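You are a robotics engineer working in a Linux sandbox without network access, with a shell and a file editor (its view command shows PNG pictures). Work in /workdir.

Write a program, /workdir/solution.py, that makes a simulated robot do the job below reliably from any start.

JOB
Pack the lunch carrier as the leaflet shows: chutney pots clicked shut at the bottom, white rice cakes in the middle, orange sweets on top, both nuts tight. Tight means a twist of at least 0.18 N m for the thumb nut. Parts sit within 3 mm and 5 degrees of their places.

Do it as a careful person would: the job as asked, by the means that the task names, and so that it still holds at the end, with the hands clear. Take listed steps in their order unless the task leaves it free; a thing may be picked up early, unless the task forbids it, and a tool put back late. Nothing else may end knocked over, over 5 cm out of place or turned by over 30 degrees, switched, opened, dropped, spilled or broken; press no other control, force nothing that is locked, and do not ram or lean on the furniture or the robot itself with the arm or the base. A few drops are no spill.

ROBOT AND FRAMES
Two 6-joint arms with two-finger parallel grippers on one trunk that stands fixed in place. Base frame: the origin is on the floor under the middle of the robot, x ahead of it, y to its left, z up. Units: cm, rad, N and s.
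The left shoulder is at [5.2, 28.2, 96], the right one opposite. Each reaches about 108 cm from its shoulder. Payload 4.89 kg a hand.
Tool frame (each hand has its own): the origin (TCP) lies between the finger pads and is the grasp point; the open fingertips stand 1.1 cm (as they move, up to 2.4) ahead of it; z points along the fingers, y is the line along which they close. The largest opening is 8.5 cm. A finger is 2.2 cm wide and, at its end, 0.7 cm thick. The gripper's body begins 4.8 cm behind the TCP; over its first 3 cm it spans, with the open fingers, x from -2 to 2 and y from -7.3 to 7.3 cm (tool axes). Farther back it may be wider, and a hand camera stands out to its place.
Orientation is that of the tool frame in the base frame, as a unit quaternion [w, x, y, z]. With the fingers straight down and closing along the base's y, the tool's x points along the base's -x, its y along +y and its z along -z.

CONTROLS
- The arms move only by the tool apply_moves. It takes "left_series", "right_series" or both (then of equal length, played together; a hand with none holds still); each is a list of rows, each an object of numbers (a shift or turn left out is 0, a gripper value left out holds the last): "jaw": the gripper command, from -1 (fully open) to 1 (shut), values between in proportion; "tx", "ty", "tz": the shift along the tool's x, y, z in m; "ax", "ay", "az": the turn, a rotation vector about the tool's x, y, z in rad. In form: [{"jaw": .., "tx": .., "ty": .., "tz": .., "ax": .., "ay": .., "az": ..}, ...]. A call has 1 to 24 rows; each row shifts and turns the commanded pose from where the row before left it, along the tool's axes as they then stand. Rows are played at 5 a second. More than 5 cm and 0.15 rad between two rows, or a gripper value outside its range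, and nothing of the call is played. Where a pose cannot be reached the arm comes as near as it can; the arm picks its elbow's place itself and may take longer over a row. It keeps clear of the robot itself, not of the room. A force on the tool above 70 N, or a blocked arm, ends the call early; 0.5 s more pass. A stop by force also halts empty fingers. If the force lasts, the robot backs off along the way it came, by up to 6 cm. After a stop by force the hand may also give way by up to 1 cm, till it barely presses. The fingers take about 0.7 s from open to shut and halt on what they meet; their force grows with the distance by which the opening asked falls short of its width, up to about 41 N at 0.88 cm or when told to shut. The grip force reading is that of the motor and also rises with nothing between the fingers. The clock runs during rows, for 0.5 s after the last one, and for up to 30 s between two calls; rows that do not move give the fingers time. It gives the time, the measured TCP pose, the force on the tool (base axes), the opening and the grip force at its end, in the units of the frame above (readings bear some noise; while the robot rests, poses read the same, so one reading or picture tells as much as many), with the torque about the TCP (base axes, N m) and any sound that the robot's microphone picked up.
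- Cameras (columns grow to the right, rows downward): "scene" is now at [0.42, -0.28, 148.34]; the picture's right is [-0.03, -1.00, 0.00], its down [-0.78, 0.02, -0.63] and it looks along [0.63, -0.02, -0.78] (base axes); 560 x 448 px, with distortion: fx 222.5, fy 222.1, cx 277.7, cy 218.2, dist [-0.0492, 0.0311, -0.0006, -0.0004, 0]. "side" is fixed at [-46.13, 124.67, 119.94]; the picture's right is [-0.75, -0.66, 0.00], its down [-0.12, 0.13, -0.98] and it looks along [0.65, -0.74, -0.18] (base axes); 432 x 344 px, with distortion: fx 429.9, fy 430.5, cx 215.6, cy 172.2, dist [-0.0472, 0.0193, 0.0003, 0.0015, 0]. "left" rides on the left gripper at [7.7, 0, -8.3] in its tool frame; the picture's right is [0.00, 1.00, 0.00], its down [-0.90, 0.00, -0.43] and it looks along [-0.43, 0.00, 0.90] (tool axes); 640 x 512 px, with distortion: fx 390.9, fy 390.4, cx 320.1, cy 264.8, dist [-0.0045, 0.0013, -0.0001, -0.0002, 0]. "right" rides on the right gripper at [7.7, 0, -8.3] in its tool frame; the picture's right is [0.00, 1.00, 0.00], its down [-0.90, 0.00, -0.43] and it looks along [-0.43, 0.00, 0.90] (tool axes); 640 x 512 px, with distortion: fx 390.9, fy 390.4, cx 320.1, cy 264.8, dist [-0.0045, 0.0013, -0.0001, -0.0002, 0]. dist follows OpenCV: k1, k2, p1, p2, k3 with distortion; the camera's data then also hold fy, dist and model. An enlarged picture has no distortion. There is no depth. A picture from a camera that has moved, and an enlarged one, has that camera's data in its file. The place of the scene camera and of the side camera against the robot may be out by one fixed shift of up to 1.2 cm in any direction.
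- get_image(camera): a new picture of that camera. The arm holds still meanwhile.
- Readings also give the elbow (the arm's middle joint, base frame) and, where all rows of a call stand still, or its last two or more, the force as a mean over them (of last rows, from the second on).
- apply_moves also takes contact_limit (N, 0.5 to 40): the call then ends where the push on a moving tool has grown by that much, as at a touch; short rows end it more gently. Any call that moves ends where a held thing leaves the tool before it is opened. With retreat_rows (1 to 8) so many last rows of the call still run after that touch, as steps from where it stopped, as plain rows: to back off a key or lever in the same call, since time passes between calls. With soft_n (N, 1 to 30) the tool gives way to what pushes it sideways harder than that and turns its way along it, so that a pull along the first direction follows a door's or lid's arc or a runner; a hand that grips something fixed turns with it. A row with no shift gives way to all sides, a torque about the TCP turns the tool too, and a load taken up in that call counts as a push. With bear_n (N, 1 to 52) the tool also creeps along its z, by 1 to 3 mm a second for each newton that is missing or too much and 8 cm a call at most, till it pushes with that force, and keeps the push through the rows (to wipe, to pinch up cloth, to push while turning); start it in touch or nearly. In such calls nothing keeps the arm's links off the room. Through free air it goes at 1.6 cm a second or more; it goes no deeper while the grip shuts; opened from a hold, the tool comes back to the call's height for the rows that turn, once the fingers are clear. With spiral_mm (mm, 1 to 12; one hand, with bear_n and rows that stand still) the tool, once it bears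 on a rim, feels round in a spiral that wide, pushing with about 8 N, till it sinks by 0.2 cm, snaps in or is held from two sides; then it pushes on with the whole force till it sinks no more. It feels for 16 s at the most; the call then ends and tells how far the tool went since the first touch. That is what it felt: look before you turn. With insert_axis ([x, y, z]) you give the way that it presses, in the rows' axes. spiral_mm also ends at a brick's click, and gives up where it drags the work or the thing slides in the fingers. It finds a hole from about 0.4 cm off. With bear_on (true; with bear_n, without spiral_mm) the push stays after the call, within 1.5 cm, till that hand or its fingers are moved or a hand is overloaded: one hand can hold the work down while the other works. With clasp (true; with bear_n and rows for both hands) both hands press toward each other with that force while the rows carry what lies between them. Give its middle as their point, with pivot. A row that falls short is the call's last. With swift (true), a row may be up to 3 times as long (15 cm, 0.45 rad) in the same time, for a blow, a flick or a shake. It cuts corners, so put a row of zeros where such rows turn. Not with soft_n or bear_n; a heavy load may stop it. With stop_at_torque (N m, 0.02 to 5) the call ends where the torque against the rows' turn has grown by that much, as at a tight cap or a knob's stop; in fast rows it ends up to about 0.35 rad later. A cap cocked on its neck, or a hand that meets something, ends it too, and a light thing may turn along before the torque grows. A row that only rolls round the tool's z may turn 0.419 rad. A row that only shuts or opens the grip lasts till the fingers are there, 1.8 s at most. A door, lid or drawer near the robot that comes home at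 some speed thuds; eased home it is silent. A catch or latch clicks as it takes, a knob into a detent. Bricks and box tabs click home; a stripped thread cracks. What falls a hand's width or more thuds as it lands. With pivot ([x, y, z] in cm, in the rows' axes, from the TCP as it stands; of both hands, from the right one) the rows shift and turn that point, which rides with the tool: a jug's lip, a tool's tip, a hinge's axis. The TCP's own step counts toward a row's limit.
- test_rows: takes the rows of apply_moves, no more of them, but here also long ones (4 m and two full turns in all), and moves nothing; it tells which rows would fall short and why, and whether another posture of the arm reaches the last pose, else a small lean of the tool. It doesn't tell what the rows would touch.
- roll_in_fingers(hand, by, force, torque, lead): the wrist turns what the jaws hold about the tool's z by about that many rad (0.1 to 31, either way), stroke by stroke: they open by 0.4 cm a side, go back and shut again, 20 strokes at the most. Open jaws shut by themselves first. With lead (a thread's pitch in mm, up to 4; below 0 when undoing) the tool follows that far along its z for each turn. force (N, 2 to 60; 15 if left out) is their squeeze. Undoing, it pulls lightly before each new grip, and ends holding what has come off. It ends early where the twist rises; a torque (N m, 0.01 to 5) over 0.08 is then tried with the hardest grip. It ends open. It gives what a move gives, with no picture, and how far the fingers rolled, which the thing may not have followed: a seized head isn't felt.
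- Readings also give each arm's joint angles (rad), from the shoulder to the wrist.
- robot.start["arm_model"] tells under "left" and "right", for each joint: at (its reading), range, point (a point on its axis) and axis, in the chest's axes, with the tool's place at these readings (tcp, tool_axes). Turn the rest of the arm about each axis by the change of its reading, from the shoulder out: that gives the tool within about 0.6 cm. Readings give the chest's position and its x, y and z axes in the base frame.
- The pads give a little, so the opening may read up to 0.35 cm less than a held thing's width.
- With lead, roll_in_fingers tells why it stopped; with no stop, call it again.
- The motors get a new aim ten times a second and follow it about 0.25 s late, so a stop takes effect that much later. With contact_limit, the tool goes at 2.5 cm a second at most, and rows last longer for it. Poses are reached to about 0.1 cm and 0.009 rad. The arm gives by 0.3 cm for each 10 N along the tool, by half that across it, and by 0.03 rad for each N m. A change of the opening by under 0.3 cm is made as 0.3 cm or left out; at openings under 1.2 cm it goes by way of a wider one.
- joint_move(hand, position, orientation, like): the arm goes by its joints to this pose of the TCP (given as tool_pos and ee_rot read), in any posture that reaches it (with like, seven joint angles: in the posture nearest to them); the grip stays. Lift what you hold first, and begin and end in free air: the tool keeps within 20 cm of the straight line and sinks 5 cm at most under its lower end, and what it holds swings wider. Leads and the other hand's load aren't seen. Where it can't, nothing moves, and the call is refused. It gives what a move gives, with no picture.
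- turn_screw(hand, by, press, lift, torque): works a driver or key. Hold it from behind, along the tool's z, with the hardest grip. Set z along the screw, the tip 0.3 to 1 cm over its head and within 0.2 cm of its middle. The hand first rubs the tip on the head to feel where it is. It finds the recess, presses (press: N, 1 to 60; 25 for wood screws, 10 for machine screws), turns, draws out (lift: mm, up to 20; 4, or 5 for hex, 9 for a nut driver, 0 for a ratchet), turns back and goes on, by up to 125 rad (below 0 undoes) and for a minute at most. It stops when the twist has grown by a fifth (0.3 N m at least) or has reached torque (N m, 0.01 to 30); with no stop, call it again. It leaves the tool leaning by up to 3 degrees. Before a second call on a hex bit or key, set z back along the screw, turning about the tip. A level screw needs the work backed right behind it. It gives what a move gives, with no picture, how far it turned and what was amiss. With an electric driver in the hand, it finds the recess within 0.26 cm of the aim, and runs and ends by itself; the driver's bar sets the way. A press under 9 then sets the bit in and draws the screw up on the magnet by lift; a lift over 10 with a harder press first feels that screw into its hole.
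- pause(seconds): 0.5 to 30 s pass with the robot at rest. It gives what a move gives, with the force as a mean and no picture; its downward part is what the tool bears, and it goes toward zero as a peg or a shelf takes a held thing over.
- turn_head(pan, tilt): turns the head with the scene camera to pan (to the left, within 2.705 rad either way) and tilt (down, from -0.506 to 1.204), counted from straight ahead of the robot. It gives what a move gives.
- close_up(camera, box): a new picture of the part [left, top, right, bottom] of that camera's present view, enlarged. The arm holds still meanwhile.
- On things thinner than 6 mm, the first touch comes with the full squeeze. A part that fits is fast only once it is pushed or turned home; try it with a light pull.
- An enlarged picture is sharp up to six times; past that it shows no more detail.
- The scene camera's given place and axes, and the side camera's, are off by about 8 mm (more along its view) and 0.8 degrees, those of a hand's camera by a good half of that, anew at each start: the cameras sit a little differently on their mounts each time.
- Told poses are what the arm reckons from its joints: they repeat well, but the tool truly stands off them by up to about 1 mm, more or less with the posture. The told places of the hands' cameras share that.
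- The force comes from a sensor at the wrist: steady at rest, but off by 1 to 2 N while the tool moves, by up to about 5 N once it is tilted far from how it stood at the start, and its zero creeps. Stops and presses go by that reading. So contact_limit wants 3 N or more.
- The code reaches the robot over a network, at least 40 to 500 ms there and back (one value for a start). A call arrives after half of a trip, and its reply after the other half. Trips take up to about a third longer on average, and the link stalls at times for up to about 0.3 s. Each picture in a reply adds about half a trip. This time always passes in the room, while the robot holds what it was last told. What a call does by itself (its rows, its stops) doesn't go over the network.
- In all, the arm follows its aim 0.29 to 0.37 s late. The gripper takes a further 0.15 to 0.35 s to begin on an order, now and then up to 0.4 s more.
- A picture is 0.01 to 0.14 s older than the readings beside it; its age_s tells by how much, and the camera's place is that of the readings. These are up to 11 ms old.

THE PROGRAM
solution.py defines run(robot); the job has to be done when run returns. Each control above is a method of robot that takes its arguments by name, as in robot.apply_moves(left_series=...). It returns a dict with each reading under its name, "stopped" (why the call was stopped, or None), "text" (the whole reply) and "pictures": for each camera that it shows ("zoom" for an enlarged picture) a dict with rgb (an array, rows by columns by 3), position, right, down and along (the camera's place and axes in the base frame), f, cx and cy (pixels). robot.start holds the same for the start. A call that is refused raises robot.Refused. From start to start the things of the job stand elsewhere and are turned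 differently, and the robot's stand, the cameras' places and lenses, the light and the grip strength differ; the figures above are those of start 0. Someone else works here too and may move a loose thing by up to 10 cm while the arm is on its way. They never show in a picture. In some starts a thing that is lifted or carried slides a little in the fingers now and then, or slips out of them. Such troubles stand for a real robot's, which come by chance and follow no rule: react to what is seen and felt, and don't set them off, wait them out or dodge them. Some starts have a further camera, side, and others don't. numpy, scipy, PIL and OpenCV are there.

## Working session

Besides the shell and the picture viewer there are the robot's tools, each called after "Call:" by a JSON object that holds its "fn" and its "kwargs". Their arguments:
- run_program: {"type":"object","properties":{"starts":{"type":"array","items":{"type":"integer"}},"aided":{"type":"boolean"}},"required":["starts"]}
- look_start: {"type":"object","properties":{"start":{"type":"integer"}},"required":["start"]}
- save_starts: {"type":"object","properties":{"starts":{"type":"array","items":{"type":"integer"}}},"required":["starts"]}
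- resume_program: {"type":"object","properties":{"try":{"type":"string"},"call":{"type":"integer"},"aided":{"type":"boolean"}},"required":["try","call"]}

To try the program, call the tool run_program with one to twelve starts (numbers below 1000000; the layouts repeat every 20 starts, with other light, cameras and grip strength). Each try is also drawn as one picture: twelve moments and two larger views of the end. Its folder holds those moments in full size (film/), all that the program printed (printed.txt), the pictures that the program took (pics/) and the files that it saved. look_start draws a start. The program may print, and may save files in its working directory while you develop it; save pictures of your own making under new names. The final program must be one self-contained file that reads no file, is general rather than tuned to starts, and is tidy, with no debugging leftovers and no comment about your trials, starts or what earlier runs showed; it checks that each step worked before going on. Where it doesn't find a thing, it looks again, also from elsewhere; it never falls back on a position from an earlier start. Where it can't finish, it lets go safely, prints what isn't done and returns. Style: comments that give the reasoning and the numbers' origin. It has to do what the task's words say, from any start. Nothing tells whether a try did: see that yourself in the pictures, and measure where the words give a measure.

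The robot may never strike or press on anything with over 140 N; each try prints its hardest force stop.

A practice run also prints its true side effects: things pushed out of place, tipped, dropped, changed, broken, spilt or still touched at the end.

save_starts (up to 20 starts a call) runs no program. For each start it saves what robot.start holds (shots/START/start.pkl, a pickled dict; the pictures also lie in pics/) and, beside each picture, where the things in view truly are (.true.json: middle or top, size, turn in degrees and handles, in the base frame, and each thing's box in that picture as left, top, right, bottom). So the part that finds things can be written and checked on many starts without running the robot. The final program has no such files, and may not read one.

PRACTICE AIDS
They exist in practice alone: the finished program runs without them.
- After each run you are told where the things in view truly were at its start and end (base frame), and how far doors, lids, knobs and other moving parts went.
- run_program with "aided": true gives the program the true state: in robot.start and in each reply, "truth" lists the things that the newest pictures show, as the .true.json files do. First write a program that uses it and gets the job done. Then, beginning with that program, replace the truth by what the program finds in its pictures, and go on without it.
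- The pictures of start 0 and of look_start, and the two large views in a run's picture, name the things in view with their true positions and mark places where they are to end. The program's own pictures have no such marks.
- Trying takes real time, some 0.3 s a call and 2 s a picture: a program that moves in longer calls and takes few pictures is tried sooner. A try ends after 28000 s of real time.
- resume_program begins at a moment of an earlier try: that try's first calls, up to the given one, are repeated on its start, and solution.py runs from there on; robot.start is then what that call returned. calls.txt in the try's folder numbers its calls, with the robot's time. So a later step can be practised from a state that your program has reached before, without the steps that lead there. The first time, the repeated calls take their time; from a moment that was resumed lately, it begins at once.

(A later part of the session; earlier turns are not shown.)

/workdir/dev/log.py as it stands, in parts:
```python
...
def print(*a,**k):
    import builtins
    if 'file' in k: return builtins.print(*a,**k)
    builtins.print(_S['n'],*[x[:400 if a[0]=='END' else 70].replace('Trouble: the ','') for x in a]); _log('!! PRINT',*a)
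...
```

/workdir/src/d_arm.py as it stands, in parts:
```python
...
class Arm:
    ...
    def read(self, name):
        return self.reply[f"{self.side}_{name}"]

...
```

Call:
{"fn": "run_program", "kwargs": {"starts": [104,105,106,107,108,109,110,111,112,113,114,115]}}

```text
start 104: the program ran to its end; ended at 1415 s after 815 calls; force stops 0; side effects: none; picture: runs/064_start104/film.png
truly, at the start (base frame, cm): carrier frame middle [65.1, 2.8, 81.5], turned -45.0 degrees; lunch tin middle [53.8, -9.0, 76.2], turned -44.0 degrees; lunch tin middle [40.1, 3.5, 76.2], turned -45.0 degrees; lunch tin middle [52.6, 17.3, 76.2], turned -43.0 degrees; carrier lid middle [90.5, -14.5, 75.2], turned -43.0 degrees; carrier handle middle [74.4, 11.5, 76.6], turned -42.0 degrees; chutney pot middle [65.6, -20.5, 75.7], turned -127.0 degrees; rice cake middle [69.5, -25.6, 75.6], turned 131.0 degrees; sweet ball middle [74.7, -31.5, 76.0], turned 131.0 degrees; chutney pot middle [70.4, -14.4, 75.7], turned 131.0 degrees; rice cake middle [76.6, -21.8, 75.6], turned 127.0 degrees; sweet ball middle [80.8, -26.3, 76.0], turned 131.0 degrees; pot lid middle [76.5, -4.7, 74.6], turned -26.0 degrees; thumb nut middle [55.7, 32.0, 74.9], turned -56.0 degrees; pot lid middle [81.9, 0.2, 74.6], turned 128.0 degrees; thumb nut middle [63.4, 30.1, 74.9], turned 44.0 degrees
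truly, at the end (base frame, cm): carrier frame middle [65.1, 2.8, 81.5], turned -45.0 degrees; lunch tin middle [65.2, 2.9, 76.8], turned -45.0 degrees; lunch tin middle [65.0, 2.9, 80.9], turned -45.0 degrees; lunch tin middle [65.0, 2.9, 85.0], turned -45.0 degrees; carrier lid middle [65.1, 2.9, 88.0], turned -46.0 degrees; carrier handle middle [65.1, 2.9, 90.2], turned -45.0 degrees; chutney pot middle [67.3, 5.1, 76.3], turned -2.0 degrees; rice cake middle [67.1, 5.0, 80.3], turned 175.0 degrees; sweet ball middle [62.9, 0.8, 84.8], turned -174.0 degrees; chutney pot middle [63.0, 0.8, 76.3], turned -174.0 degrees; rice cake middle [62.9, 0.8, 80.3], turned -179.0 degrees; sweet ball middle [67.1, 4.9, 84.8], turned -174.0 degrees; pot lid middle [63.0, 0.8, 77.4], turned -1.0 degrees; thumb nut middle [70.3, -2.4, 88.9], turned -130.0 degrees; pot lid middle [67.3, 5.1, 77.4], turned 103.0 degrees; thumb nut middle [59.9, 8.1, 88.9], turned 1.0 degrees
815 The carrier is packed.

start 105: the program ran to its end; ended at 1507 s after 857 calls; force stops 0; side effects: none; picture: runs/064_start105/film.png
truly, at the start (base frame, cm): carrier frame middle [68.5, 1.7, 81.5], turned -42.0 degrees; lunch tin middle [57.6, -12.9, 76.2], turned -43.0 degrees; lunch tin middle [38.8, 4.9, 76.2], turned 12.0 degrees; lunch tin middle [54.2, 16.8, 76.2], turned 140.0 degrees; carrier lid middle [92.6, -16.3, 75.2], turned -45.0 degrees; carrier handle middle [76.2, 6.9, 76.6], turned -45.0 degrees; chutney pot middle [66.5, -28.5, 75.7], turned -169.0 degrees; rice cake middle [72.9, -31.6, 75.6], turned 132.0 degrees; sweet ball middle [78.2, -37.4, 76.0], turned 132.0 degrees; chutney pot middle [75.1, -18.8, 75.7], turned 80.0 degrees; rice cake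 middle [78.8, -26.2, 75.6], turned 132.0 degrees; sweet ball middle [85.3, -31.2, 76.0], turned 29.0 degrees; pot lid middle [79.2, -9.8, 74.6], turned 151.0 degrees; thumb nut middle [67.2, 30.8, 74.9], turned -21.0 degrees; pot lid middle [84.0, -4.2, 74.6], turned 122.0 degrees; thumb nut middle [63.0, 26.8, 74.9], turned 117.0 degrees
truly, at the end (base frame, cm): carrier frame middle [68.5, 1.7, 81.5], turned -42.0 degrees; lunch tin middle [68.5, 1.8, 76.8], turned -42.0 degrees; lunch tin middle [68.4, 1.8, 85.0], turned -42.0 degrees; lunch tin middle [68.4, 1.8, 80.9], turned 138.0 degrees; carrier lid middle [68.4, 1.8, 88.0], turned -42.0 degrees; carrier handle middle [68.4, 1.8, 90.2], turned -42.0 degrees; chutney pot middle [70.5, 4.1, 76.3], turned -70.0 degrees; rice cake middle [66.5, -0.4, 80.3], turned 179.0 degrees; sweet ball middle [70.5, 4.0, 84.8], turned -170.0 degrees; chutney pot middle [66.5, -0.4, 76.3], turned 88.0 degrees; rice cake middle [70.5, 4.0, 80.3], turned 170.0 degrees; sweet ball middle [66.4, -0.5, 84.8], turned 7.0 degrees; thumb nut middle [63.0, 6.7, 88.9], turned 140.0 degrees; thumb nut middle [74.0, -3.2, 88.9], turned 28.0 degrees; light switch rocker middle [66.1, 51.9, 119.3], turned to 7.0 degrees (shut -7.0, open 7.0)
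truly, parts that move: light switch rocker turns from -7 (shut) to 7 (open) degrees: 7 at the start, 7 to 7 on the way, 7 at the end
47 tin is not where it was.
857 The carrier is packed.

start 106: the program ran to its end; ended at 1441 s after 819 calls; force stops 0; side effects: none; picture: runs/064_start106/film.png
truly, at the start (base frame, cm): carrier frame middle [63.8, -4.0, 81.5], turned -50.0 degrees; lunch tin middle [54.5, -17.8, 76.2], turned -50.0 degrees; lunch tin middle [36.8, -0.2, 76.2], turned -28.0 degrees; lunch tin middle [49.4, 10.4, 76.2], turned -46.0 degrees; carrier lid middle [89.6, -19.5, 75.2], turned -51.0 degrees; carrier handle middle [73.0, 4.1, 76.6], turned -43.0 degrees; chutney pot middle [67.0, -29.2, 75.7], turned 109.0 degrees; rice cake middle [72.0, -34.1, 75.6], turned 135.0 degrees; sweet ball middle [76.5, -39.3, 76.0], turned -2.0 degrees; chutney pot middle [72.2, -22.8, 75.7], turned 135.0 degrees; rice cake middle [77.7, -28.4, 75.6], turned 135.0 degrees; sweet ball middle [83.3, -34.1, 76.0], turned 135.0 degrees; pot lid middle [75.4, -13.1, 74.6], turned 137.0 degrees; thumb nut middle [52.1, 21.7, 74.9], turned 177.0 degrees; pot lid middle [81.2, -7.0, 74.6], turned 36.0 degrees; thumb nut middle [58.9, 19.9, 74.9], turned -156.0 degrees
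truly, at the end (base frame, cm): carrier frame middle [63.7, -3.9, 81.5], turned -50.0 degrees; lunch tin middle [63.7, -3.8, 76.8], turned -50.0 degrees; lunch tin middle [63.7, -3.9, 80.9], turned -50.0 degrees; lunch tin middle [63.8, -3.9, 85.0], turned -50.0 degrees; carrier lid middle [63.8, -3.8, 88.0], turned -51.0 degrees; carrier handle middle [63.8, -3.8, 90.2], turned -50.0 degrees; chutney pot middle [61.5, -5.8, 76.3], turned 149.0 degrees; rice cake middle [61.5, -5.8, 80.3], turned 174.0 degrees; sweet ball middle [66.0, -2.0, 84.8], turned 28.0 degrees; chutney pot middle [66.1, -1.9, 76.3], turned -174.0 degrees; thumb nut middle [59.0, 1.8, 88.9], turned 94.0 degrees; thumb nut middle [68.5, -9.6, 88.9], turned 140.0 degrees; light switch rocker middle [62.5, 48.4, 119.3], turned to 7.0 degrees (shut -7.0, open 7.0)
truly, parts that move: light switch rocker turns from -7 (shut) to 7 (open) degrees: 7 at the start, 7 to 7 on the way, 7 at the end
819 The carrier is packed.

start 107: the program ran to its end; ended at 1438 s after 791 calls; force stops 0; side effects: none; picture: runs/064_start107/film.png
truly, at the start (base frame, cm): carrier frame middle [71.1, -3.8, 81.5], turned -45.0 degrees; lunch tin middle [60.1, -17.1, 76.2], turned -134.0 degrees; lunch tin middle [41.5, -1.6, 76.2], turned 116.0 degrees; lunch tin middle [54.9, 9.0, 76.2], turned -47.0 degrees; carrier lid middle [97.0, -20.5, 75.2], turned -46.0 degrees; carrier handle middle [77.7, 3.5, 76.6], turned -45.0 degrees; chutney pot middle [72.6, -28.8, 75.7], turned 135.0 degrees; rice cake middle [78.2, -34.4, 75.6], turned 135.0 degrees; sweet ball middle [90.9, -35.8, 76.0], turned 8.0 degrees; chutney pot middle [80.3, -21.9, 75.7], turned 153.0 degrees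; rice cake middle [83.9, -28.8, 75.6], turned 135.0 degrees; sweet ball middle [72.3, -38.4, 75.6], turned 106.0 degrees; pot lid middle [82.9, -14.3, 74.6], turned 128.0 degrees; thumb nut middle [75.2, 20.8, 74.9], turned 112.0 degrees; pot lid middle [89.1, -8.0, 74.6], turned 147.0 degrees; thumb nut middle [63.0, 17.6, 74.9], turned 109.0 degrees
truly, at the end (base frame, cm): carrier frame middle [71.2, -3.7, 81.5], turned -45.0 degrees; lunch tin middle [71.2, -3.7, 76.8], turned 135.0 degrees; lunch tin middle [71.2, -3.8, 80.9], turned 135.0 degrees; lunch tin middle [71.3, -3.7, 85.0], turned -45.0 degrees; carrier lid middle [71.2, -3.7, 88.0], turned -45.0 degrees; carrier handle middle [71.3, -3.7, 90.2], turned -45.0 degrees; chutney pot middle [73.4, -1.5, 76.3], turned -170.0 degrees; rice cake middle [69.1, -5.8, 80.3], turned 171.0 degrees; chutney pot middle [69.1, -5.8, 76.3], turned 147.0 degrees; rice cake middle [73.3, -1.6, 80.3], turned 170.0 degrees; sweet ball middle [73.4, -1.6, 84.8], turned 111.0 degrees; thumb nut middle [65.9, 1.5, 88.9], turned 89.0 degrees; pot lid middle [69.1, -5.8, 77.4], turned 142.0 degrees; thumb nut middle [76.4, -9.0, 88.9], turned 0.0 degrees; light switch rocker middle [69.6, 48.4, 119.3], turned to 7.0 degrees (shut -7.0, open 7.0)
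truly, parts that move: light switch rocker turns from -7 (shut) to 7 (open) degrees: 7 at the start, 7 to 7 on the way, 7 at the end
791 The carrier is packed.

start 108: the program ran to its end; ended at 1757 s after 858 calls; force stops 0; side effects: none; picture: runs/064_start108/film.png
truly, at the start (base frame, cm): carrier frame middle [72.4, -3.0, 81.5], turned -43.0 degrees; lunch tin middle [62.2, -15.9, 76.2], turned -49.0 degrees; lunch tin middle [48.3, -2.0, 76.2], turned -49.0 degrees; lunch tin middle [57.5, 10.7, 76.2], turned -43.0 degrees; carrier lid middle [96.3, -22.4, 75.2], turned -40.0 degrees; carrier handle middle [79.8, 3.4, 76.6], turned -45.0 degrees; chutney pot middle [68.7, -28.6, 75.7], turned 82.0 degrees; rice cake middle [76.7, -34.9, 75.6], turned 133.0 degrees; sweet ball middle [82.1, -40.7, 76.0], turned 133.0 degrees; chutney pot middle [77.2, -23.6, 75.7], turned 133.0 degrees; rice cake middle [82.6, -29.4, 75.6], turned 133.0 degrees; sweet ball middle [87.9, -35.2, 76.0], turned 133.0 degrees; pot lid middle [82.9, -11.6, 74.6], turned 149.0 degrees; thumb nut middle [66.9, 21.8, 74.9], turned -125.0 degrees; pot lid middle [88.6, -7.6, 74.6], turned 131.0 degrees; thumb nut middle [69.1, 13.7, 74.9], turned 107.0 degrees
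truly, at the end (base frame, cm): carrier frame middle [72.6, -2.9, 81.5], turned -44.0 degrees; lunch tin middle [72.6, -2.8, 76.8], turned -43.0 degrees; lunch tin middle [72.6, -2.9, 80.9], turned -44.0 degrees; lunch tin middle [72.6, -2.9, 85.0], turned -44.0 degrees; carrier lid middle [72.6, -2.8, 88.0], turned -44.0 degrees; carrier handle middle [72.6, -2.8, 90.2], turned -44.0 degrees; chutney pot middle [70.6, -5.0, 76.3], turned 88.0 degrees; rice cake middle [74.6, -0.7, 80.3], turned 178.0 degrees; sweet ball middle [74.7, -0.8, 84.8], turned -171.0 degrees; chutney pot middle [74.7, -0.6, 76.3], turned -171.0 degrees; rice cake middle [70.5, -5.0, 80.3], turned 177.0 degrees; sweet ball middle [70.6, -5.0, 84.8], turned -170.0 degrees; thumb nut middle [67.2, 2.2, 88.9], turned 158.0 degrees; pot lid middle [70.6, -5.0, 77.4], turned 117.0 degrees; thumb nut middle [77.9, -8.0, 88.9], turned 3.0 degrees; light switch rocker middle [69.6, 48.4, 119.3], turned to 7.0 degrees (shut -7.0, open 7.0)
truly, parts that move: light switch rocker turns from -7 (shut) to 7 (open) degrees: 7 at the start, 7 to 7 on the way, 7 at the end
332 tin is not where it was.
858 The carrier is packed.

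start 109: the program ran to its end; ended at 1995 s after 969 calls; force stops 0; side effects: none; picture: runs/064_start109/film.png
truly, at the start (base frame, cm): carrier frame middle [70.8, -5.0, 81.5], turned -52.0 degrees; lunch tin middle [57.5, -18.3, 76.2], turned 151.0 degrees; lunch tin middle [44.5, -0.9, 76.2], turned -48.0 degrees; lunch tin middle [56.4, 9.7, 76.2], turned -42.0 degrees; carrier lid middle [95.6, -19.4, 75.2], turned -43.0 degrees; carrier handle middle [75.8, 4.2, 76.6], turned -42.0 degrees; chutney pot middle [71.5, -29.2, 75.7], turned 142.0 degrees; rice cake middle [77.8, -34.1, 75.6], turned 142.0 degrees; sweet ball middle [79.7, -44.4, 75.6], turned -107.0 degrees; chutney pot middle [75.1, -21.5, 75.7], turned -146.0 degrees; rice cake middle [82.7, -27.7, 75.6], turned 142.0 degrees; sweet ball middle [88.9, -32.6, 76.0], turned 142.0 degrees; pot lid middle [85.1, -11.0, 74.6], turned 129.0 degrees; thumb nut middle [70.2, 24.7, 74.9], turned -12.0 degrees; pot lid middle [87.4, -3.5, 74.6], turned -139.0 degrees; thumb nut middle [65.3, 15.7, 74.9], turned 126.0 degrees
truly, at the end (base frame, cm): carrier frame middle [70.8, -4.9, 81.5], turned -52.0 degrees; lunch tin middle [70.8, -4.8, 80.9], turned 128.0 degrees; lunch tin middle [70.8, -4.8, 76.8], turned -52.0 degrees; lunch tin middle [70.7, -4.9, 85.0], turned -53.0 degrees; carrier lid middle [70.8, -4.9, 88.0], turned -53.0 degrees; carrier handle middle [70.8, -4.9, 90.2], turned -53.0 degrees; chutney pot middle [73.2, -3.1, 76.3], turned -180.0 degrees; rice cake middle [73.1, -3.1, 80.3], turned 161.0 degrees; sweet ball middle [68.4, -6.7, 84.8], turned -129.0 degrees; chutney pot middle [68.4, -6.7, 76.3], turned -69.0 degrees; rice cake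 middle [68.4, -6.7, 80.3], turned 61.0 degrees; sweet ball middle [73.2, -3.0, 84.8], turned 180.0 degrees; pot lid middle [73.2, -3.1, 77.5], turned -124.0 degrees; thumb nut middle [66.3, 0.9, 88.9], turned -49.0 degrees; pot lid middle [68.4, -6.7, 77.4], turned -152.0 degrees; thumb nut middle [75.3, -10.8, 88.9], turned 18.0 degrees
113 chutney pot has slipped out.
352 fingers missed the rice cake.
393 Trouble: no rice cake in sight.
969 The carrier is packed.

start 110: the program ran to its end; ended at 1557 s after 859 calls; force stops 0; side effects: none; picture: runs/064_start110/film.png
truly, at the start (base frame, cm): carrier frame middle [71.0, 3.5, 81.5], turned -50.0 degrees; lunch tin middle [59.1, -8.3, 76.2], turned 43.0 degrees; lunch tin middle [45.6, 5.8, 76.2], turned -44.0 degrees; lunch tin middle [55.7, 16.9, 76.2], turned -40.0 degrees; carrier lid middle [95.1, -12.4, 75.2], turned -46.0 degrees; carrier handle middle [80.2, 10.2, 76.6], turned -39.0 degrees; chutney pot middle [71.0, -18.8, 75.7], turned 127.0 degrees; rice cake middle [75.8, -25.1, 75.6], turned 127.0 degrees; sweet ball middle [80.6, -31.4, 76.0], turned 127.0 degrees; chutney pot middle [77.4, -14.0, 75.7], turned 127.0 degrees; rice cake middle [82.2, -20.3, 75.6], turned 127.0 degrees; sweet ball middle [87.0, -26.6, 76.0], turned 127.0 degrees; pot lid middle [83.7, -5.0, 74.6], turned 142.0 degrees; thumb nut middle [68.8, 37.0, 74.9], turned -110.0 degrees; pot lid middle [89.0, 0.7, 74.6], turned 151.0 degrees; thumb nut middle [67.9, 21.2, 74.9], turned 29.0 degrees
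truly, at the end (base frame, cm): carrier frame middle [71.2, 3.6, 81.5], turned -50.0 degrees; lunch tin middle [71.2, 3.6, 85.0], turned -50.0 degrees; lunch tin middle [71.1, 3.6, 80.9], turned -50.0 degrees; lunch tin middle [71.2, 3.7, 76.8], turned -50.0 degrees; carrier lid middle [71.2, 3.6, 88.0], turned -50.0 degrees; carrier handle middle [71.3, 3.7, 90.2], turned -50.0 degrees; chutney pot middle [73.5, 5.6, 76.3], turned 178.0 degrees; rice cake middle [73.3, 5.6, 80.3], turned 169.0 degrees; sweet ball middle [69.0, 1.7, 84.8], turned -103.0 degrees; chutney pot middle [68.9, 1.7, 76.3], turned -173.0 degrees; rice cake middle [68.9, 1.7, 80.3], turned 169.0 degrees; sweet ball middle [73.4, 5.6, 84.8], turned -172.0 degrees; pot lid middle [73.5, 5.6, 77.4], turned 162.0 degrees; thumb nut middle [75.9, -2.1, 88.9], turned 162.0 degrees; pot lid middle [68.9, 1.7, 77.4], turned -149.0 degrees; thumb nut middle [66.4, 9.2, 88.9], turned -58.0 degrees
44 tin is not where it was.
859 The carrier is packed.

start 111: the program ran to its end; ended at 1531 s after 876 calls; force stops 0; side effects: none; picture: runs/064_start111/film.png
truly, at the start (base frame, cm): carrier frame middle [76.4, 0.5, 81.5], turned -49.0 degrees; lunch tin middle [65.1, -11.8, 76.2], turned 129.0 degrees; lunch tin middle [47.6, 2.4, 76.2], turned -67.0 degrees; lunch tin middle [61.8, 14.4, 76.2], turned -49.0 degrees; carrier lid middle [106.3, -11.2, 75.2], turned -41.0 degrees; carrier handle middle [79.3, 13.7, 76.6], turned -47.0 degrees; chutney pot middle [76.4, -23.9, 75.7], turned 136.0 degrees; rice cake middle [82.2, -29.3, 75.6], turned 136.0 degrees; sweet ball middle [87.9, -34.8, 76.0], turned 136.0 degrees; chutney pot middle [83.4, -15.9, 75.7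], turned -54.0 degrees; rice cake middle [88.4, -24.8, 75.6], turned -58.0 degrees; sweet ball middle [96.0, -27.9, 76.0], turned -31.0 degrees; pot lid middle [86.6, -8.3, 74.6], turned 139.0 degrees; thumb nut middle [63.7, 28.2, 74.9], turned 99.0 degrees; pot lid middle [94.2, -4.1, 74.6], turned 21.0 degrees; thumb nut middle [68.1, 22.7, 74.9], turned 124.0 degrees
truly, at the end (base frame, cm): carrier frame middle [76.5, 0.5, 81.5], turned -49.0 degrees; lunch tin middle [76.5, 0.6, 76.8], turned 131.0 degrees; lunch tin middle [76.4, 0.6, 85.0], turned -49.0 degrees; lunch tin middle [76.5, 0.6, 80.9], turned -49.0 degrees; carrier lid middle [76.5, 0.6, 88.0], turned -49.0 degrees; carrier handle middle [76.6, 0.6, 90.2], turned -49.0 degrees; sweet ball middle [78.5, 2.5, 84.8], turned -173.0 degrees; chutney pot middle [74.3, -1.4, 76.3], turned 28.0 degrees; sweet ball middle [74.2, -1.4, 84.8], turned 60.0 degrees; pot lid middle [78.9, 2.7, 77.4], turned -178.0 degrees; thumb nut middle [71.6, 6.1, 88.9], turned 8.0 degrees; thumb nut middle [81.3, -5.1, 88.9], turned -2.0 degrees; light switch rocker middle [73.2, 51.9, 119.3], turned to 7.0 degrees (shut -7.0, open 7.0)
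truly, parts that move: light switch rocker turns from -7 (shut) to 7 (open) degrees: 7 at the start, 7 to 7 on the way, 7 at the end
493 fingers missed the thumb nut.
876 The carrier is packed.

start 112: the program ran to its end; ended at 1683 s after 849 calls; force stops 0; side effects: none; picture: runs/064_start112/film.png
truly, at the start (base frame, cm): carrier frame middle [63.5, -3.3, 81.5], turned -55.0 degrees; lunch tin middle [52.9, -16.5, 76.2], turned -50.0 degrees; lunch tin middle [39.0, -3.0, 76.2], turned -46.0 degrees; lunch tin middle [51.8, 12.8, 76.2], turned 135.0 degrees; carrier lid middle [89.1, -19.8, 75.2], turned -45.0 degrees; carrier handle middle [72.6, 1.7, 76.6], turned -44.0 degrees; chutney pot middle [65.1, -26.7, 75.7], turned -81.0 degrees; rice cake middle [72.1, -33.6, 75.6], turned 135.0 degrees; sweet ball middle [77.6, -39.2, 76.0], turned 135.0 degrees; chutney pot middle [73.6, -20.0, 75.7], turned -73.0 degrees; rice cake middle [77.7, -28.0, 75.6], turned 135.0 degrees; sweet ball middle [86.4, -33.1, 76.0], turned -95.0 degrees; pot lid middle [76.0, -13.1, 74.6], turned 135.0 degrees; thumb nut middle [68.0, 27.4, 74.9], turned -173.0 degrees; pot lid middle [82.2, -8.7, 74.6], turned 124.0 degrees; thumb nut middle [57.6, 25.8, 74.9], turned 127.0 degrees
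truly, at the end (base frame, cm): carrier frame middle [63.5, -3.2, 81.5], turned -55.0 degrees; lunch tin middle [63.5, -3.1, 76.8], turned -55.0 degrees; lunch tin middle [63.4, -3.2, 80.9], turned -55.0 degrees; lunch tin middle [63.5, -3.2, 85.0], turned 124.0 degrees; carrier lid middle [63.6, -3.1, 88.0], turned -55.0 degrees; carrier handle middle [63.5, -3.2, 90.2], turned -55.0 degrees; chutney pot middle [66.1, -1.4, 76.3], turned -6.0 degrees; rice cake middle [61.0, -4.9, 80.3], turned 161.0 degrees; sweet ball middle [65.9, -1.4, 84.8], turned 179.0 degrees; chutney pot middle [61.2, -4.8, 76.3], turned 2.0 degrees; rice cake middle [65.9, -1.5, 80.3], turned 161.0 degrees; sweet ball middle [61.0, -4.8, 84.8], turned -11.0 degrees; pot lid middle [66.1, -1.4, 77.4], turned 130.0 degrees; thumb nut middle [59.3, 2.9, 88.9], turned 98.0 degrees; pot lid middle [61.2, -4.8, 77.4], turned 89.0 degrees; thumb nut middle [67.7, -9.3, 88.9], turned 40.0 degrees
849 The carrier is packed.

start 113: the program ran to its end; ended at 1508 s after 792 calls; force stops 0; side effects: none; picture: runs/064_start113/film.png
truly, at the start (base frame, cm): carrier frame middle [67.9, 13.2, 81.5], turned -51.0 degrees; lunch tin middle [54.5, 4.8, 76.2], turned -52.0 degrees; lunch tin middle [40.0, 17.0, 76.2], turned 31.0 degrees; lunch tin middle [54.4, 27.6, 76.2], turned -45.0 degrees; carrier lid middle [93.1, -3.4, 75.2], turned -48.0 degrees; carrier handle middle [76.5, 20.7, 76.6], turned -45.0 degrees; chutney pot middle [68.3, -10.6, 75.7], turned 17.0 degrees; rice cake middle [73.1, -15.1, 75.6], turned 133.0 degrees; sweet ball middle [80.4, -22.1, 76.0], turned -170.0 degrees; chutney pot middle [73.5, -3.9, 75.7], turned 133.0 degrees;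 rice cake middle [78.9, -9.6, 75.6], turned 133.0 degrees; sweet ball middle [84.3, -15.4, 76.0], turned 133.0 degrees; pot lid middle [78.7, 4.7, 74.6], turned 130.0 degrees; thumb nut middle [69.4, 45.5, 74.9], turned -172.0 degrees; pot lid middle [85.2, 8.1, 74.6], turned 117.0 degrees; thumb nut middle [59.8, 36.5, 74.9], turned 23.0 degrees
truly, at the end (base frame, cm): carrier frame middle [67.9, 13.3, 81.5], turned -51.0 degrees; lunch tin middle [68.0, 13.3, 76.8], turned -51.0 degrees; lunch tin middle [67.9, 13.3, 80.9], turned -52.0 degrees; lunch tin middle [67.9, 13.3, 85.0], turned -51.0 degrees; carrier lid middle [67.9, 13.3, 88.0], turned -51.0 degrees; carrier handle middle [67.9, 13.3, 90.2], turned -52.0 degrees; chutney pot middle [65.7, 11.5, 76.3], turned 46.0 degrees; rice cake middle [70.2, 15.2, 80.3], turned 162.0 degrees; sweet ball middle [65.5, 11.5, 84.8], turned -81.0 degrees; chutney pot middle [70.2, 15.2, 76.3], turned -178.0 degrees; rice cake middle [65.6, 11.4, 80.3], turned 171.0 degrees; sweet ball middle [70.2, 15.2, 84.8], turned -108.0 degrees; pot lid middle [65.7, 11.5, 77.4], turned 149.0 degrees; thumb nut middle [63.3, 19.0, 88.9], turned 91.0 degrees; pot lid middle [70.2, 15.2, 77.4], turned 165.0 degrees; thumb nut middle [72.6, 7.5, 88.9], turned -64.0 degrees
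792 The carrier is packed.

start 114: the program ran to its end; ended at 1544 s after 904 calls; force stops 0; side effects: none; picture: runs/064_start114/film.png
truly, at the start (base frame, cm): carrier frame middle [64.1, 9.2, 81.5], turned -40.0 degrees; lunch tin middle [53.2, -2.1, 76.2], turned -43.0 degrees; lunch tin middle [37.4, 13.1, 76.2], turned -41.0 degrees; lunch tin middle [52.3, 27.0, 76.2], turned -54.0 degrees; carrier lid middle [88.6, -6.0, 75.2], turned -33.0 degrees; carrier handle middle [72.4, 18.9, 76.6], turned -43.0 degrees; chutney pot middle [61.6, -15.1, 75.7], turned -53.0 degrees; rice cake middle [68.8, -20.1, 75.6], turned 132.0 degrees; sweet ball middle [65.6, -27.0, 75.7], turned -76.0 degrees; chutney pot middle [69.9, -6.4, 75.7], turned 61.0 degrees; rice cake middle [74.7, -14.7, 75.6], turned 132.0 degrees; sweet ball middle [78.2, -22.2, 76.0], turned -33.0 degrees; pot lid middle [75.6, 0.7, 74.6], turned -132.0 degrees; thumb nut middle [60.7, 44.9, 74.9], turned 27.0 degrees; pot lid middle [81.3, 6.1, 74.6], turned -142.0 degrees; thumb nut middle [65.0, 41.2, 74.9], turned 114.0 degrees
truly, at the end (base frame, cm): carrier frame middle [64.1, 9.3, 81.5], turned -41.0 degrees; lunch tin middle [64.2, 9.3, 76.8], turned -40.0 degrees; lunch tin middle [64.1, 9.3, 80.9], turned -40.0 degrees; lunch tin middle [64.1, 9.3, 85.0], turned -40.0 degrees; carrier lid middle [64.1, 9.4, 88.0], turned -40.0 degrees; carrier handle middle [64.2, 9.4, 90.2], turned -41.0 degrees; rice cake middle [66.1, 11.7, 80.3], turned 152.0 degrees; sweet ball middle [62.3, 7.1, 84.8], turned -66.0 degrees; chutney pot middle [62.3, 7.0, 76.3], turned 90.0 degrees; rice cake middle [62.2, 7.1, 80.3], turned 112.0 degrees; sweet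 ball middle [66.1, 11.6, 84.8], turned 26.0 degrees; pot lid middle [62.3, 7.0, 77.4], turned -92.0 degrees; thumb nut middle [69.8, 4.5, 88.9], turned -22.0 degrees; pot lid middle [66.1, 11.7, 77.4], turned -133.0 degrees; thumb nut middle [58.5, 14.1, 88.9], turned -72.0 degrees; light switch rocker middle [62.5, 62.5, 119.3], turned to 7.0 degrees (shut -7.0, open 7.0)
truly, parts that move: light switch rocker turns from -7 (shut) to 7 (open) degrees: 7 at the start, 7 to 7 on the way, 7 at the end
74 chutney pot is not where it was.
904 The carrier is packed.

start 115: the program ran to its end; ended at 1752 s after 879 calls; force stops 0; side effects: none; picture: runs/064_start115/film.png
truly, at the start (base frame, cm): carrier frame middle [68.9, 1.5, 81.5], turned -44.0 degrees; lunch tin middle [57.1, -11.5, 76.2], turned -55.0 degrees; lunch tin middle [43.4, 3.2, 76.2], turned -50.0 degrees; lunch tin middle [54.4, 13.4, 76.2], turned -45.0 degrees; carrier lid middle [94.5, -17.9, 75.2], turned -46.0 degrees; carrier handle middle [76.2, 6.9, 76.6], turned -45.0 degrees; chutney pot middle [68.2, -24.7, 75.7], turned -145.0 degrees; rice cake middle [72.7, -31.8, 75.6], turned 135.0 degrees; sweet ball middle [77.2, -39.7, 76.0], turned 24.0 degrees; chutney pot middle [72.8, -20.6, 75.7], turned 135.0 degrees; rice cake middle [78.4, -26.2, 75.6], turned 135.0 degrees; sweet ball middle [85.4, -33.1, 76.0], turned -129.0 degrees; pot lid middle [81.1, -9.4, 74.6], turned 137.0 degrees; thumb nut middle [60.9, 32.3, 74.9], turned 127.0 degrees; pot lid middle [88.0, -6.0, 74.6], turned 134.0 degrees; thumb nut middle [59.2, 24.5, 74.9], turned 85.0 degrees
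truly, at the end (base frame, cm): carrier frame middle [69.0, 1.5, 81.5], turned -44.0 degrees; lunch tin middle [68.9, 1.6, 80.9], turned -44.0 degrees; lunch tin middle [69.0, 1.6, 76.8], turned -44.0 degrees; lunch tin middle [68.9, 1.6, 85.0], turned -44.0 degrees; carrier lid middle [68.9, 1.6, 88.0], turned -45.0 degrees; carrier handle middle [69.0, 1.6, 90.2], turned -44.0 degrees; chutney pot middle [66.9, -0.5, 76.3], turned -119.0 degrees; rice cake middle [66.9, -0.6, 80.3], turned 171.0 degrees; sweet ball middle [66.9, -0.6, 84.8], turned 110.0 degrees; chutney pot middle [71.0, 3.7, 76.3], turned -169.0 degrees; rice cake middle [71.1, 3.8, 80.3], turned 171.0 degrees; sweet ball middle [71.1, 3.7, 84.8], turned -34.0 degrees; pot lid middle [71.0, 3.7, 77.4], turned 173.0 degrees; thumb nut middle [74.3, -3.6, 88.9], turned 57.0 degrees; pot lid middle [66.9, -0.5, 77.4], turned 121.0 degrees; thumb nut middle [63.7, 6.7, 88.9], turned -1.0 degrees
125 chutney pot is not where it was.
879 The carrier is packed.
```

```bash
cd /workdir; cp -r src dev/src_064; ls runs/064_start109 | head -20; grep -B9 -A14 "TROUBLE in put the fingers missed" runs/064_start109/log.txt | cut -c1-210 | head -40; echo; grep -B8 -A6 "TROUBLE in put the fingers missed" runs/064_start111/log.txt | cut -c1-210 | head -30
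```

```text
calls.txt
ck.pkl
film
film.png
fits.pkl
log.txt
pics
printed.txt
solution.py
 342  694.4   placed 0 1 2 3 4 5 6 7
 342  694.4 PUT 8
 342  694.4   plan rice cake [ 82.8  -27.72] cost 2.18 right lean -0 yaw 10 -> 38 [68.51 -6.81 79.12] 0.1s
 343  696.8      apply r  [71.61, -4.53, 99.63] F [0.9, -0.3, -0.9] Mz -0.03 w 6.0 g 0.1  
 345  701.1   fit reach rice cake q 0.79 moved [ 0.06 -0.03  0.  ] [0. 0. 0.] 
 349  708.4      apply r {'contact_limit': 5} [82.89, -27.79, 77.21] F [-0.1, -0.1, 1.2] Mz 0.06 w 6.0 g 0.0  
 350  711.1      apply r  [82.89, -27.79, 77.19] F [-0.4, -0.1, 0.8] Mz 0.03 w 4.45 g 1.9  the held thing left the tool; the commanded pose i
 351  712.7      apply r  [82.89, -27.8, 77.2] F [0.1, -0.4, 0.6] Mz 0.04 w 5.28 g 0.0  the held thing left the tool; the commanded pose i
 352  714.8      apply r  [82.9, -27.81, 77.29] F [-0.3, -0.3, 1.8] Mz 0.04 w 4.08 g 20.8  
 352  714.8 !! TROUBLE in put the fingers missed the rice cake
 352  714.8 !! PRINT Trouble: the fingers missed the rice cake.
 352  714.8 EMPTY_HAND
 353  716.7      apply r  [82.89, -27.82, 77.23] F [-0.3, -0.3, 0.8] Mz 0.04 w 4.67 g 0.1  
 354  718.5 SURVEY
 367  751.6      apply r  [86.08, -14.77, 104.66] F [-1.0, -0.7, 1.3] Mz 0.05 w 8.48 g 0.0 thud 
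 374  760.2 TAKE_STOCK
 374  760.2   found 17 frame[70.9 -5.  74. ] leaflet[86.1  4.1 74. ] tray[ 80.3 -30.9  74. ] tin[56.5  9.7 74. ] carrier lid[ 95.7 -19.3  74. ] handle[43.2 -3.1 74. ] sweet[ 89.  -32.5  74.4] sweet[ 79.9 -44.6 
 376  783.3   fit follow_carrier tin q 0.94 moved [ 0.04 -0.05  0.03] [ 0.   0.  -0.1] 
 376  783.3   fit confirm rice cake q 0.46 moved [-0.05 -0.03  0.  ] [0. 0. 0.] 
 376  783.3   fit confirm rice cake q 0.90 moved [ 0.01 -0.01  0.  ] [0. 0. 0.] 
 376  783.3   fit find_rods frame q 0.76 moved [ 0.09 -0.1   0.  ] [ 0.   0.  -0.1] 
 376  783.3   placed 0 1 2 3 4 5 6 7
 376  783.3   search rice cake[72.9 -3.7 78. ]t17 near [73.28 -3.14 80.31] views 8 score 0.22 q 0.85  22s
 376  783.3 EXAMINE rice cake

 486  846.4      apply r  [68.16, 22.75, 77.27] F [0.0, 0.5, 0.2] Mz 0.04 w 1.98 g 0.0  
 487  848.1      apply r  [68.16, 22.75, 77.27] F [-0.3, 0.5, 0.0] Mz 0.04 w 3.46 g 0.0  
 488  849.5      apply r  [68.16, 22.75, 77.27] F [0.0, 0.5, -0.1] Mz 0.04 w 1.98 g 0.1  
 489  850.8      apply r  [68.16, 22.75, 77.27] F [-0.1, 0.2, 0.0] Mz 0.04 w 3.46 g 0.1  
 490  852.1      apply r  [68.16, 22.75, 77.27] F [-0.2, 0.5, 0.0] Mz 0.04 w 1.82 g 0.1  
 491  853.4      apply r  [68.16, 22.75, 77.26] F [-0.1, 0.6, -0.4] Mz 0.04 w 3.46 g 0.0  
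 492  854.7      apply r  [68.16, 22.75, 77.27] F [-0.1, 0.6, 0.1] Mz 0.05 w 1.82 g 0.0  
 493  856.0      apply r  [68.16, 22.75, 77.27] F [-0.2, 0.6, -0.2] Mz 0.05 w 3.46 g 0.1  
 493  856.0 !! TROUBLE in put the fingers missed the thumb nut
 493  856.0 !! PRINT Trouble: the fingers missed the thumb nut.
 493  856.0 EMPTY_HAND
 494  857.3      apply r  [68.16, 22.75, 77.26] F [0.1, 0.4, -0.1] Mz 0.04 w 4.03 g 0.0  
 495  859.0 SURVEY
 507  885.5      apply r  [89.74, -10.99, 104.74] F [-0.5, -1.1, -0.8] Mz 0.05 w 8.51 g 0.1  
 514  892.9 TAKE_STOCK
```

View /workdir/runs/064_start109/film.png

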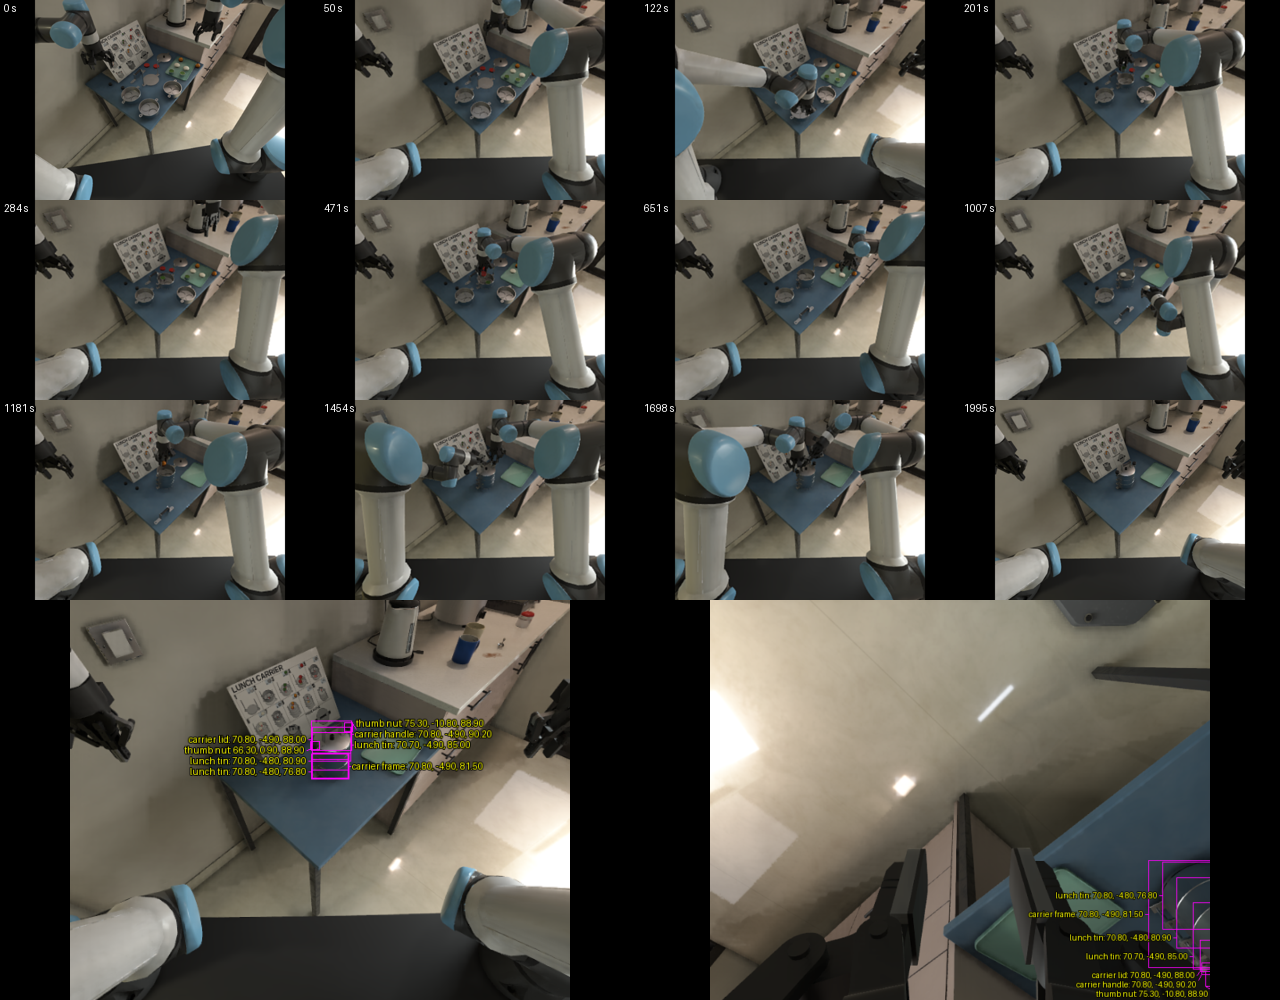

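```bash
cd /workdir && grep -A28 "376  783.3 EXAMINE" runs/064_start109/log.txt | grep -v "fit confirm\|find_rods\|follow_c" | cut -c1-190 | head -24; echo; python3 - <<'E'
import glob,re
for f in sorted(glob.glob('runs/0[3-6]*/log.txt')):
    L=open(f).read().split('\n'); cur=''
    for i,l in enumerate(L):
        m=re.search(r'  (?:rescue )?plan ([a-z ]+)',l)
        if m: cur=m.group(1)
        if 'left the tool' in l and any(k in cur for k in('cake','sweet')):
            g=lambda l:(re.search(r'w ([\d.]+) g ([\d.]+)',l) or [''])[0]+('!' if 'left the' in l else '')+('c' if 'contact' in l else '')
            print(f[5:-8],l[:4],cur,'|',' | '.join(g(x) for x in L[i-1:i+4] if g(x)))
E
```

```text
 376  783.3 EXAMINE rice cake
 384  822.0   search rice cake[68.7 -6.3 79.7]t175 near [73.01 -3.39 79.16] views 4 score 0.07 q 0.41  10s
 384  822.0   examined False 
 384  822.0   search rice cake[73.1 -3.4 80.5]t168 near [73.28 -3.14 80.31] views 8 score 0.28 q 0.80  29s
 384  822.0 EXAMINE rice cake
 393  872.8   search rice cake[72.7 -3.7 83.7]t176 near [73.03 -3.66 79.33] views 4 score 0.04 q 0.24  10s
 393  872.8   examined False 
 393  872.8 PUT 8
 393  872.8 !! TROUBLE in put no rice cake in sight
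 393  872.8 !! PRINT Trouble: no rice cake in sight.
 393  872.8 EMPTY_HAND
 394  884.4      apply r  [75.26, -7.47, 90.73] F [-0.5, -0.8, 0.1] Mz 0.02 w 8.48 g 0.0  
 395  886.2 SURVEY
 413  921.5 TAKE_STOCK
 413  921.5   found 18 frame[70.9 -5.  74. ] leaflet[86.1  4.2 74. ] tray[ 80.3 -30.9  74. ] tin[56.5  9.8 74. ] carrier lid[ 95.7 -19.3  74. ] handle[43.2 -3.  74. ] sweet[ 89.  -32.5  74.4
 413  921.5 EXAMINE rice cake
 421  956.0   search rice cake[87.5 -4.7 76.4]t168 near [88.01 -4.68 75.22] views 4 score 0.77 q 0.76  7s
 421  956.0   examined True rice cake[87.5 -4.7 76.4]t168
 423  967.2   placed 0 1 2 3 4 5 6 7
 423  967.2 RESCUE rice cake
 423  967.2   rescue plan rice cake[87.5 -4.7 76.4]t168 cost 31.79 right width 4.35 hand 44 -> 65 goal [ 58.13 -18.13  75.84] t64 1.7s
 424  971.3      apply r  [71.73, -4.45, 99.66] F [0.6, -0.9, -0.7] Mz 0.01 w 5.47 g 0.2  
 427  981.3   fit reach rice cake q 0.94 moved [ 0.01 -0.03 -0.4 ] [ 0. -0. -0.] 
 431  988.6      apply r {'contact_limit': 5} [87.81, -5.43, 76.77] F [-1.3, -1.4, 0.8] Mz -0.11 w 5.47 g 0.1  

031_start3  273 rice cake  | w 6.05 g 0.0c | w 4.68 g 0.7! | w 4.37 g 1.6
031_start6  290 rice cake  | w 6.04 g 0.1c | w 4.39 g 2.8! | w 4.39 g 2.6
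031_start7  375 rice cake  | w 6.05 g 0.1c | w 4.37 g 1.1! | w 4.37 g 1.4
037_start13  287 rice cake  | w 4.4 g 1.2!
037_start18  358 rice cake  | w 6.04 g 0.1c | w 4.4 g 0.5! | w 4.4 g 1.0 | w 5.4 g 0.0 | w 4.28 g 3.0
037_start25  349 rice cake  | w 6.04 g 0.1c | w 4.36 g 0.8! | w 4.36 g 0.9 | w 5.45 g 0.0 | w 4.24 g 3.1
037_start28  406 rice cake  | w 6.03 g 0.0c | w 4.41 g 2.5! | w 4.41 g 2.1
040_start23  311 rice cake  | w 6.05 g 0.0c | w 4.35 g 1.9! | w 4.35 g 1.6
040_start24  321 rice cake  | w 6.04 g 0.1c | w 4.4 g 1.9! | w 4.4 g 1.5
040_start27  310 rice cake  | w 4.36 g 1.5!
040_start27  337 rice cake  | w 4.36 g 0.1!
040_start32  295 rice cake  | w 4.32 g 0.0!
040_start33  352 rice cake  | w 4.31 g 2.0!
050_start37  358 rice cake | w 5.52 g 0.0c | w 4.44 g 2.3! | w 4.56 g 20.7! | w 4.39 g 2.7 | w 4.39 g 2.1c
050_start37  359 rice cake | w 4.44 g 2.3! | w 4.56 g 20.7! | w 4.39 g 2.7 | w 4.39 g 2.1c | w 4.39 g 3.1c
050_start38  279 rice cake  | w 6.03 g 0.0c | w 4.44 g 1.2! | w 4.41 g 1.2
050_start39  253 rice cake  | w 4.4 g 1.3!
050_start39  281 rice cake  | w 6.03 g 0.1c | w 4.4 g 1.6! | w 4.37 g 2.0
050_start40  249 rice cake  | w 6.05 g 0.2c | w 3.85 g 18.8! | w 4.31 g 1.7
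050_start45  263 rice cake  | w 6.05 g 0.1c | w 4.68 g 0.2! | w 4.28 g 2.5
050_start45  291 rice cake  | w 6.05 g 0.1c | w 4.36 g 2.5! | w 4.36 g 2.1
050_start47  384 sweet  | w 5.2 g 0.0c | w 4.21 g 3.0! | w 4.21 g 2.1
050_start51  296 rice cake  | w 6.05 g 0.1c | w 4.68 g 0.2! | w 4.37 g 1.7
050_start55  395 rice cake  | w 6.05 g 0.1c | w 3.76 g 0.1! | w 4.32 g 1.5
058_start80  253 rice cake  | w 4.29 g 0.2!
058_start80  304 rice cake | w 4.32 g 1.9 | w 4.29 g 0.1!
058_start80  346 rice cake | w 4.32 g 1.4 | w 4.29 g 0.1!
058_start80  386 rice cake | w 4.35 g 1.9 | w 4.32 g 0.1!
058_start80  426 rice cake | w 4.35 g 1.4 | w 4.32 g 0.1!
058_start80  465 rice cake | w 4.35 g 1.6 | w 4.32 g 0.0!
058_start80  505 rice cake | w 4.35 g 2.2 | w 4.29 g 0.0!
058_start80  586 rice cake | w 4.35 g 2.4 | w 4.29 g 0.0!
058_start80  626 rice cake | w 4.35 g 1.3 | w 4.32 g 0.0!
058_start81  423 sweet  | w 5.2 g 0.1c | w 4.33 g 2.0! | w 4.2 g 5.0
058_start82  251 rice cake  | w 6.04 g 0.0c | w 4.32 g 0.6! | w 4.32 g 0.7 | w 5.41 g 0.1 | w 4.29 g 1.6
058_start82  282 rice cake  | w 6.04 g 0.0c | w 4.36 g 1.1! | w 4.36 g 1.4
060_start101  359 rice cake  | w 6.04 g 0.0c | w 4.4 g 1.1! | w 4.35 g 1.4
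060_start103  267 rice cake  | w 6.05 g 0.0c | w 4.37 g 1.0! | w 4.37 g 1.6
060_start96  251 rice cake  | w 6.03 g 0.1c | w 4.35 g 1.2! | w 4.35 g 1.5
060_start96  280 rice cake  | w 6.03 g 0.0c | w 4.35 g 1.6! | w 4.32 g 1.2
060_start97  271 rice cake  | w 4.33 g 2.5!
064_start104  309 rice cake  | w 6.0 g 0.2c | w 4.26 g 6.9! | w 4.64 g 9.1! | w 4.45 g 2.5
064_start104  310 rice cake  | w 4.26 g 6.9! | w 4.64 g 9.1! | w 4.45 g 2.5
064_start105  320 rice cake  | w 6.04 g 0.0c | w 4.35 g 1.1! | w 4.35 g 1.6
064_start106  286 rice cake  | w 5.98 g 0.1c | w 4.35 g 1.9! | w 4.35 g 2.1
064_start106  315 rice cake  | w 6.05 g 0.1c | w 4.39 g 0.7! | w 4.39 g 1.4
064_start108  308 rice cake  | w 6.05 g 0.1c | w 4.45 g 1.7! | w 4.39 g 1.3
064_start109  322 rice cake  | w 6.0 g 0.1c | w 4.45 g 1.0! | w 4.45 g 1.9
064_start109  350 rice cake  | w 6.0 g 0.0c | w 4.45 g 1.9! | w 5.28 g 0.0! | w 4.08 g 20.8
064_start109  351 rice cake  | w 4.45 g 1.9! | w 5.28 g 0.0! | w 4.08 g 20.8
064_start109  432 rice cake | w 5.47 g 0.1c | w 4.4 g 5.9! | w 4.45 g 2.4! | w 5.09 g 1.7! | w 4.45 g 2.3
064_start109  433 rice cake | w 4.4 g 5.9! | w 4.45 g 2.4! | w 5.09 g 1.7! | w 4.45 g 2.3 | w 4.4 g 2.4c
064_start109  434 rice cake | w 4.45 g 2.4! | w 5.09 g 1.7! | w 4.45 g 2.3 | w 4.4 g 2.4c | w 4.4 g 2.0c
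064_start109  463 rice cake  | w 6.0 g 0.2c | w 4.4 g 7.2! | w 4.4 g 1.2! | w 4.4 g 1.6
064_start109  464 rice cake  | w 4.4 g 7.2! | w 4.4 g 1.2! | w 4.4 g 1.6
064_start110  319 rice cake  | w 6.04 g 0.1c | w 4.4 g 0.5! | w 4.35 g 0.9 | w 5.47 g 0.1 | w 4.28 g 0.6
064_start112  338 rice cake  | w 6.0 g 0.1c | w 4.33 g 1.3! | w 4.33 g 0.5 | w 5.4 g 0.1 | w 4.25 g 1.8
064_start114  471 sweet  | w 5.2 g 0.0c | w 4.99 g 1.0! | w 4.19 g 2.3
```

```bash
cd /workdir && grep -B22 "486  846.4" runs/064_start111/log.txt | cut -c1-190 | tail -12;  grep -A8 "514  892.9 TAKE" runs/064_start111/log.txt | cut -c1-330; grep -c thud runs/06[04]*/log.txt runs/058*/log.txt | grep -v ":0"
```

```text
 475  823.1   fit confirm handle q 0.93 moved [0.01 0.07 0.  ] [0. 0. 0.] 
 475  823.1   fit find_rods frame q 0.93 moved [ 0.01 -0.07  0.  ] [0.  0.  0.3] 
 475  823.1   placed 0 1 2 3 4 5 6 7 8 9 10 11 12 13
 475  823.1 PUT 14
 475  823.1   plan thumb nut [63.67 28.24] cost 1.40 left lean 10 yaw -10 -> -49 [81.26 -4.96 88.56] 0.1s
 475  823.1   plan thumb nut [68.09 22.8 ] cost 1.30 right lean -0 yaw 60 -> -49 [81.26 -4.96 88.56] 0.1s
 476  825.1      apply r  [44.88, -43.71, 109.81] F [-0.2, 0.3, -0.4] Mz 0.03 w 4.03 g 0.0  
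 480  837.0   fit reach thumb nut q 0.76 moved [ 0.02 -0.08  0.  ] [0. 0. 0.] 
 483  842.3      apply r {'contact_limit': 5} [68.16, 22.75, 77.26] F [-0.1, 0.5, 0.3] Mz 0.05 w 4.03 g 0.1  
 484  843.8      apply r  [68.16, 22.75, 77.26] F [-0.2, 0.6, 0.0] Mz 0.03 w 2.05 g 0.1  
 485  845.1      apply r  [68.16, 22.75, 77.27] F [-0.2, 0.6, 0.0] Mz 0.05 w 3.46 g 0.1  
 486  846.4      apply r  [68.16, 22.75, 77.27] F [0.0, 0.5, 0.2] Mz 0.04 w 1.98 g 0.0  
 514  892.9 TAKE_STOCK
 514  892.9   found 18 frame[76.4  0.6 74. ] leaflet[84.4 13.7 74. ] tray[ 85.  -26.5  74. ] thumb nut[62.7 21.9 74. ] thumb nut[63.7 28.2 74. ]
 514  892.9 EXAMINE thumb nut
 523  921.9   search thumb nut[62.7 21.9 73.9] near [62.7  21.89 74.91] views 4 score 1.08 q 0.90  8s
 523  921.9   examined True thumb nut[62.7 21.9 74. ]
 525  932.2   fit follow_carrier handle q 0.94 moved [-0.06 -0.    0.  ] [ 0.  0. -1.] 
 525  932.2   fit find_rods frame q 0.93 moved [ 0.01 -0.08  0.  ] [0.  0.  0.3] 
 525  932.2   placed 0 1 2 3 4 5 6 7 8 9 10 11 12 13
 525  932.2 PUT 14
runs/060_start101/log.txt:1
runs/060_start102/log.txt:1
runs/064_start109/log.txt:1
runs/058_start80/log.txt:1
runs/058_start82/log.txt:1
runs/058_start84/log.txt:1
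```

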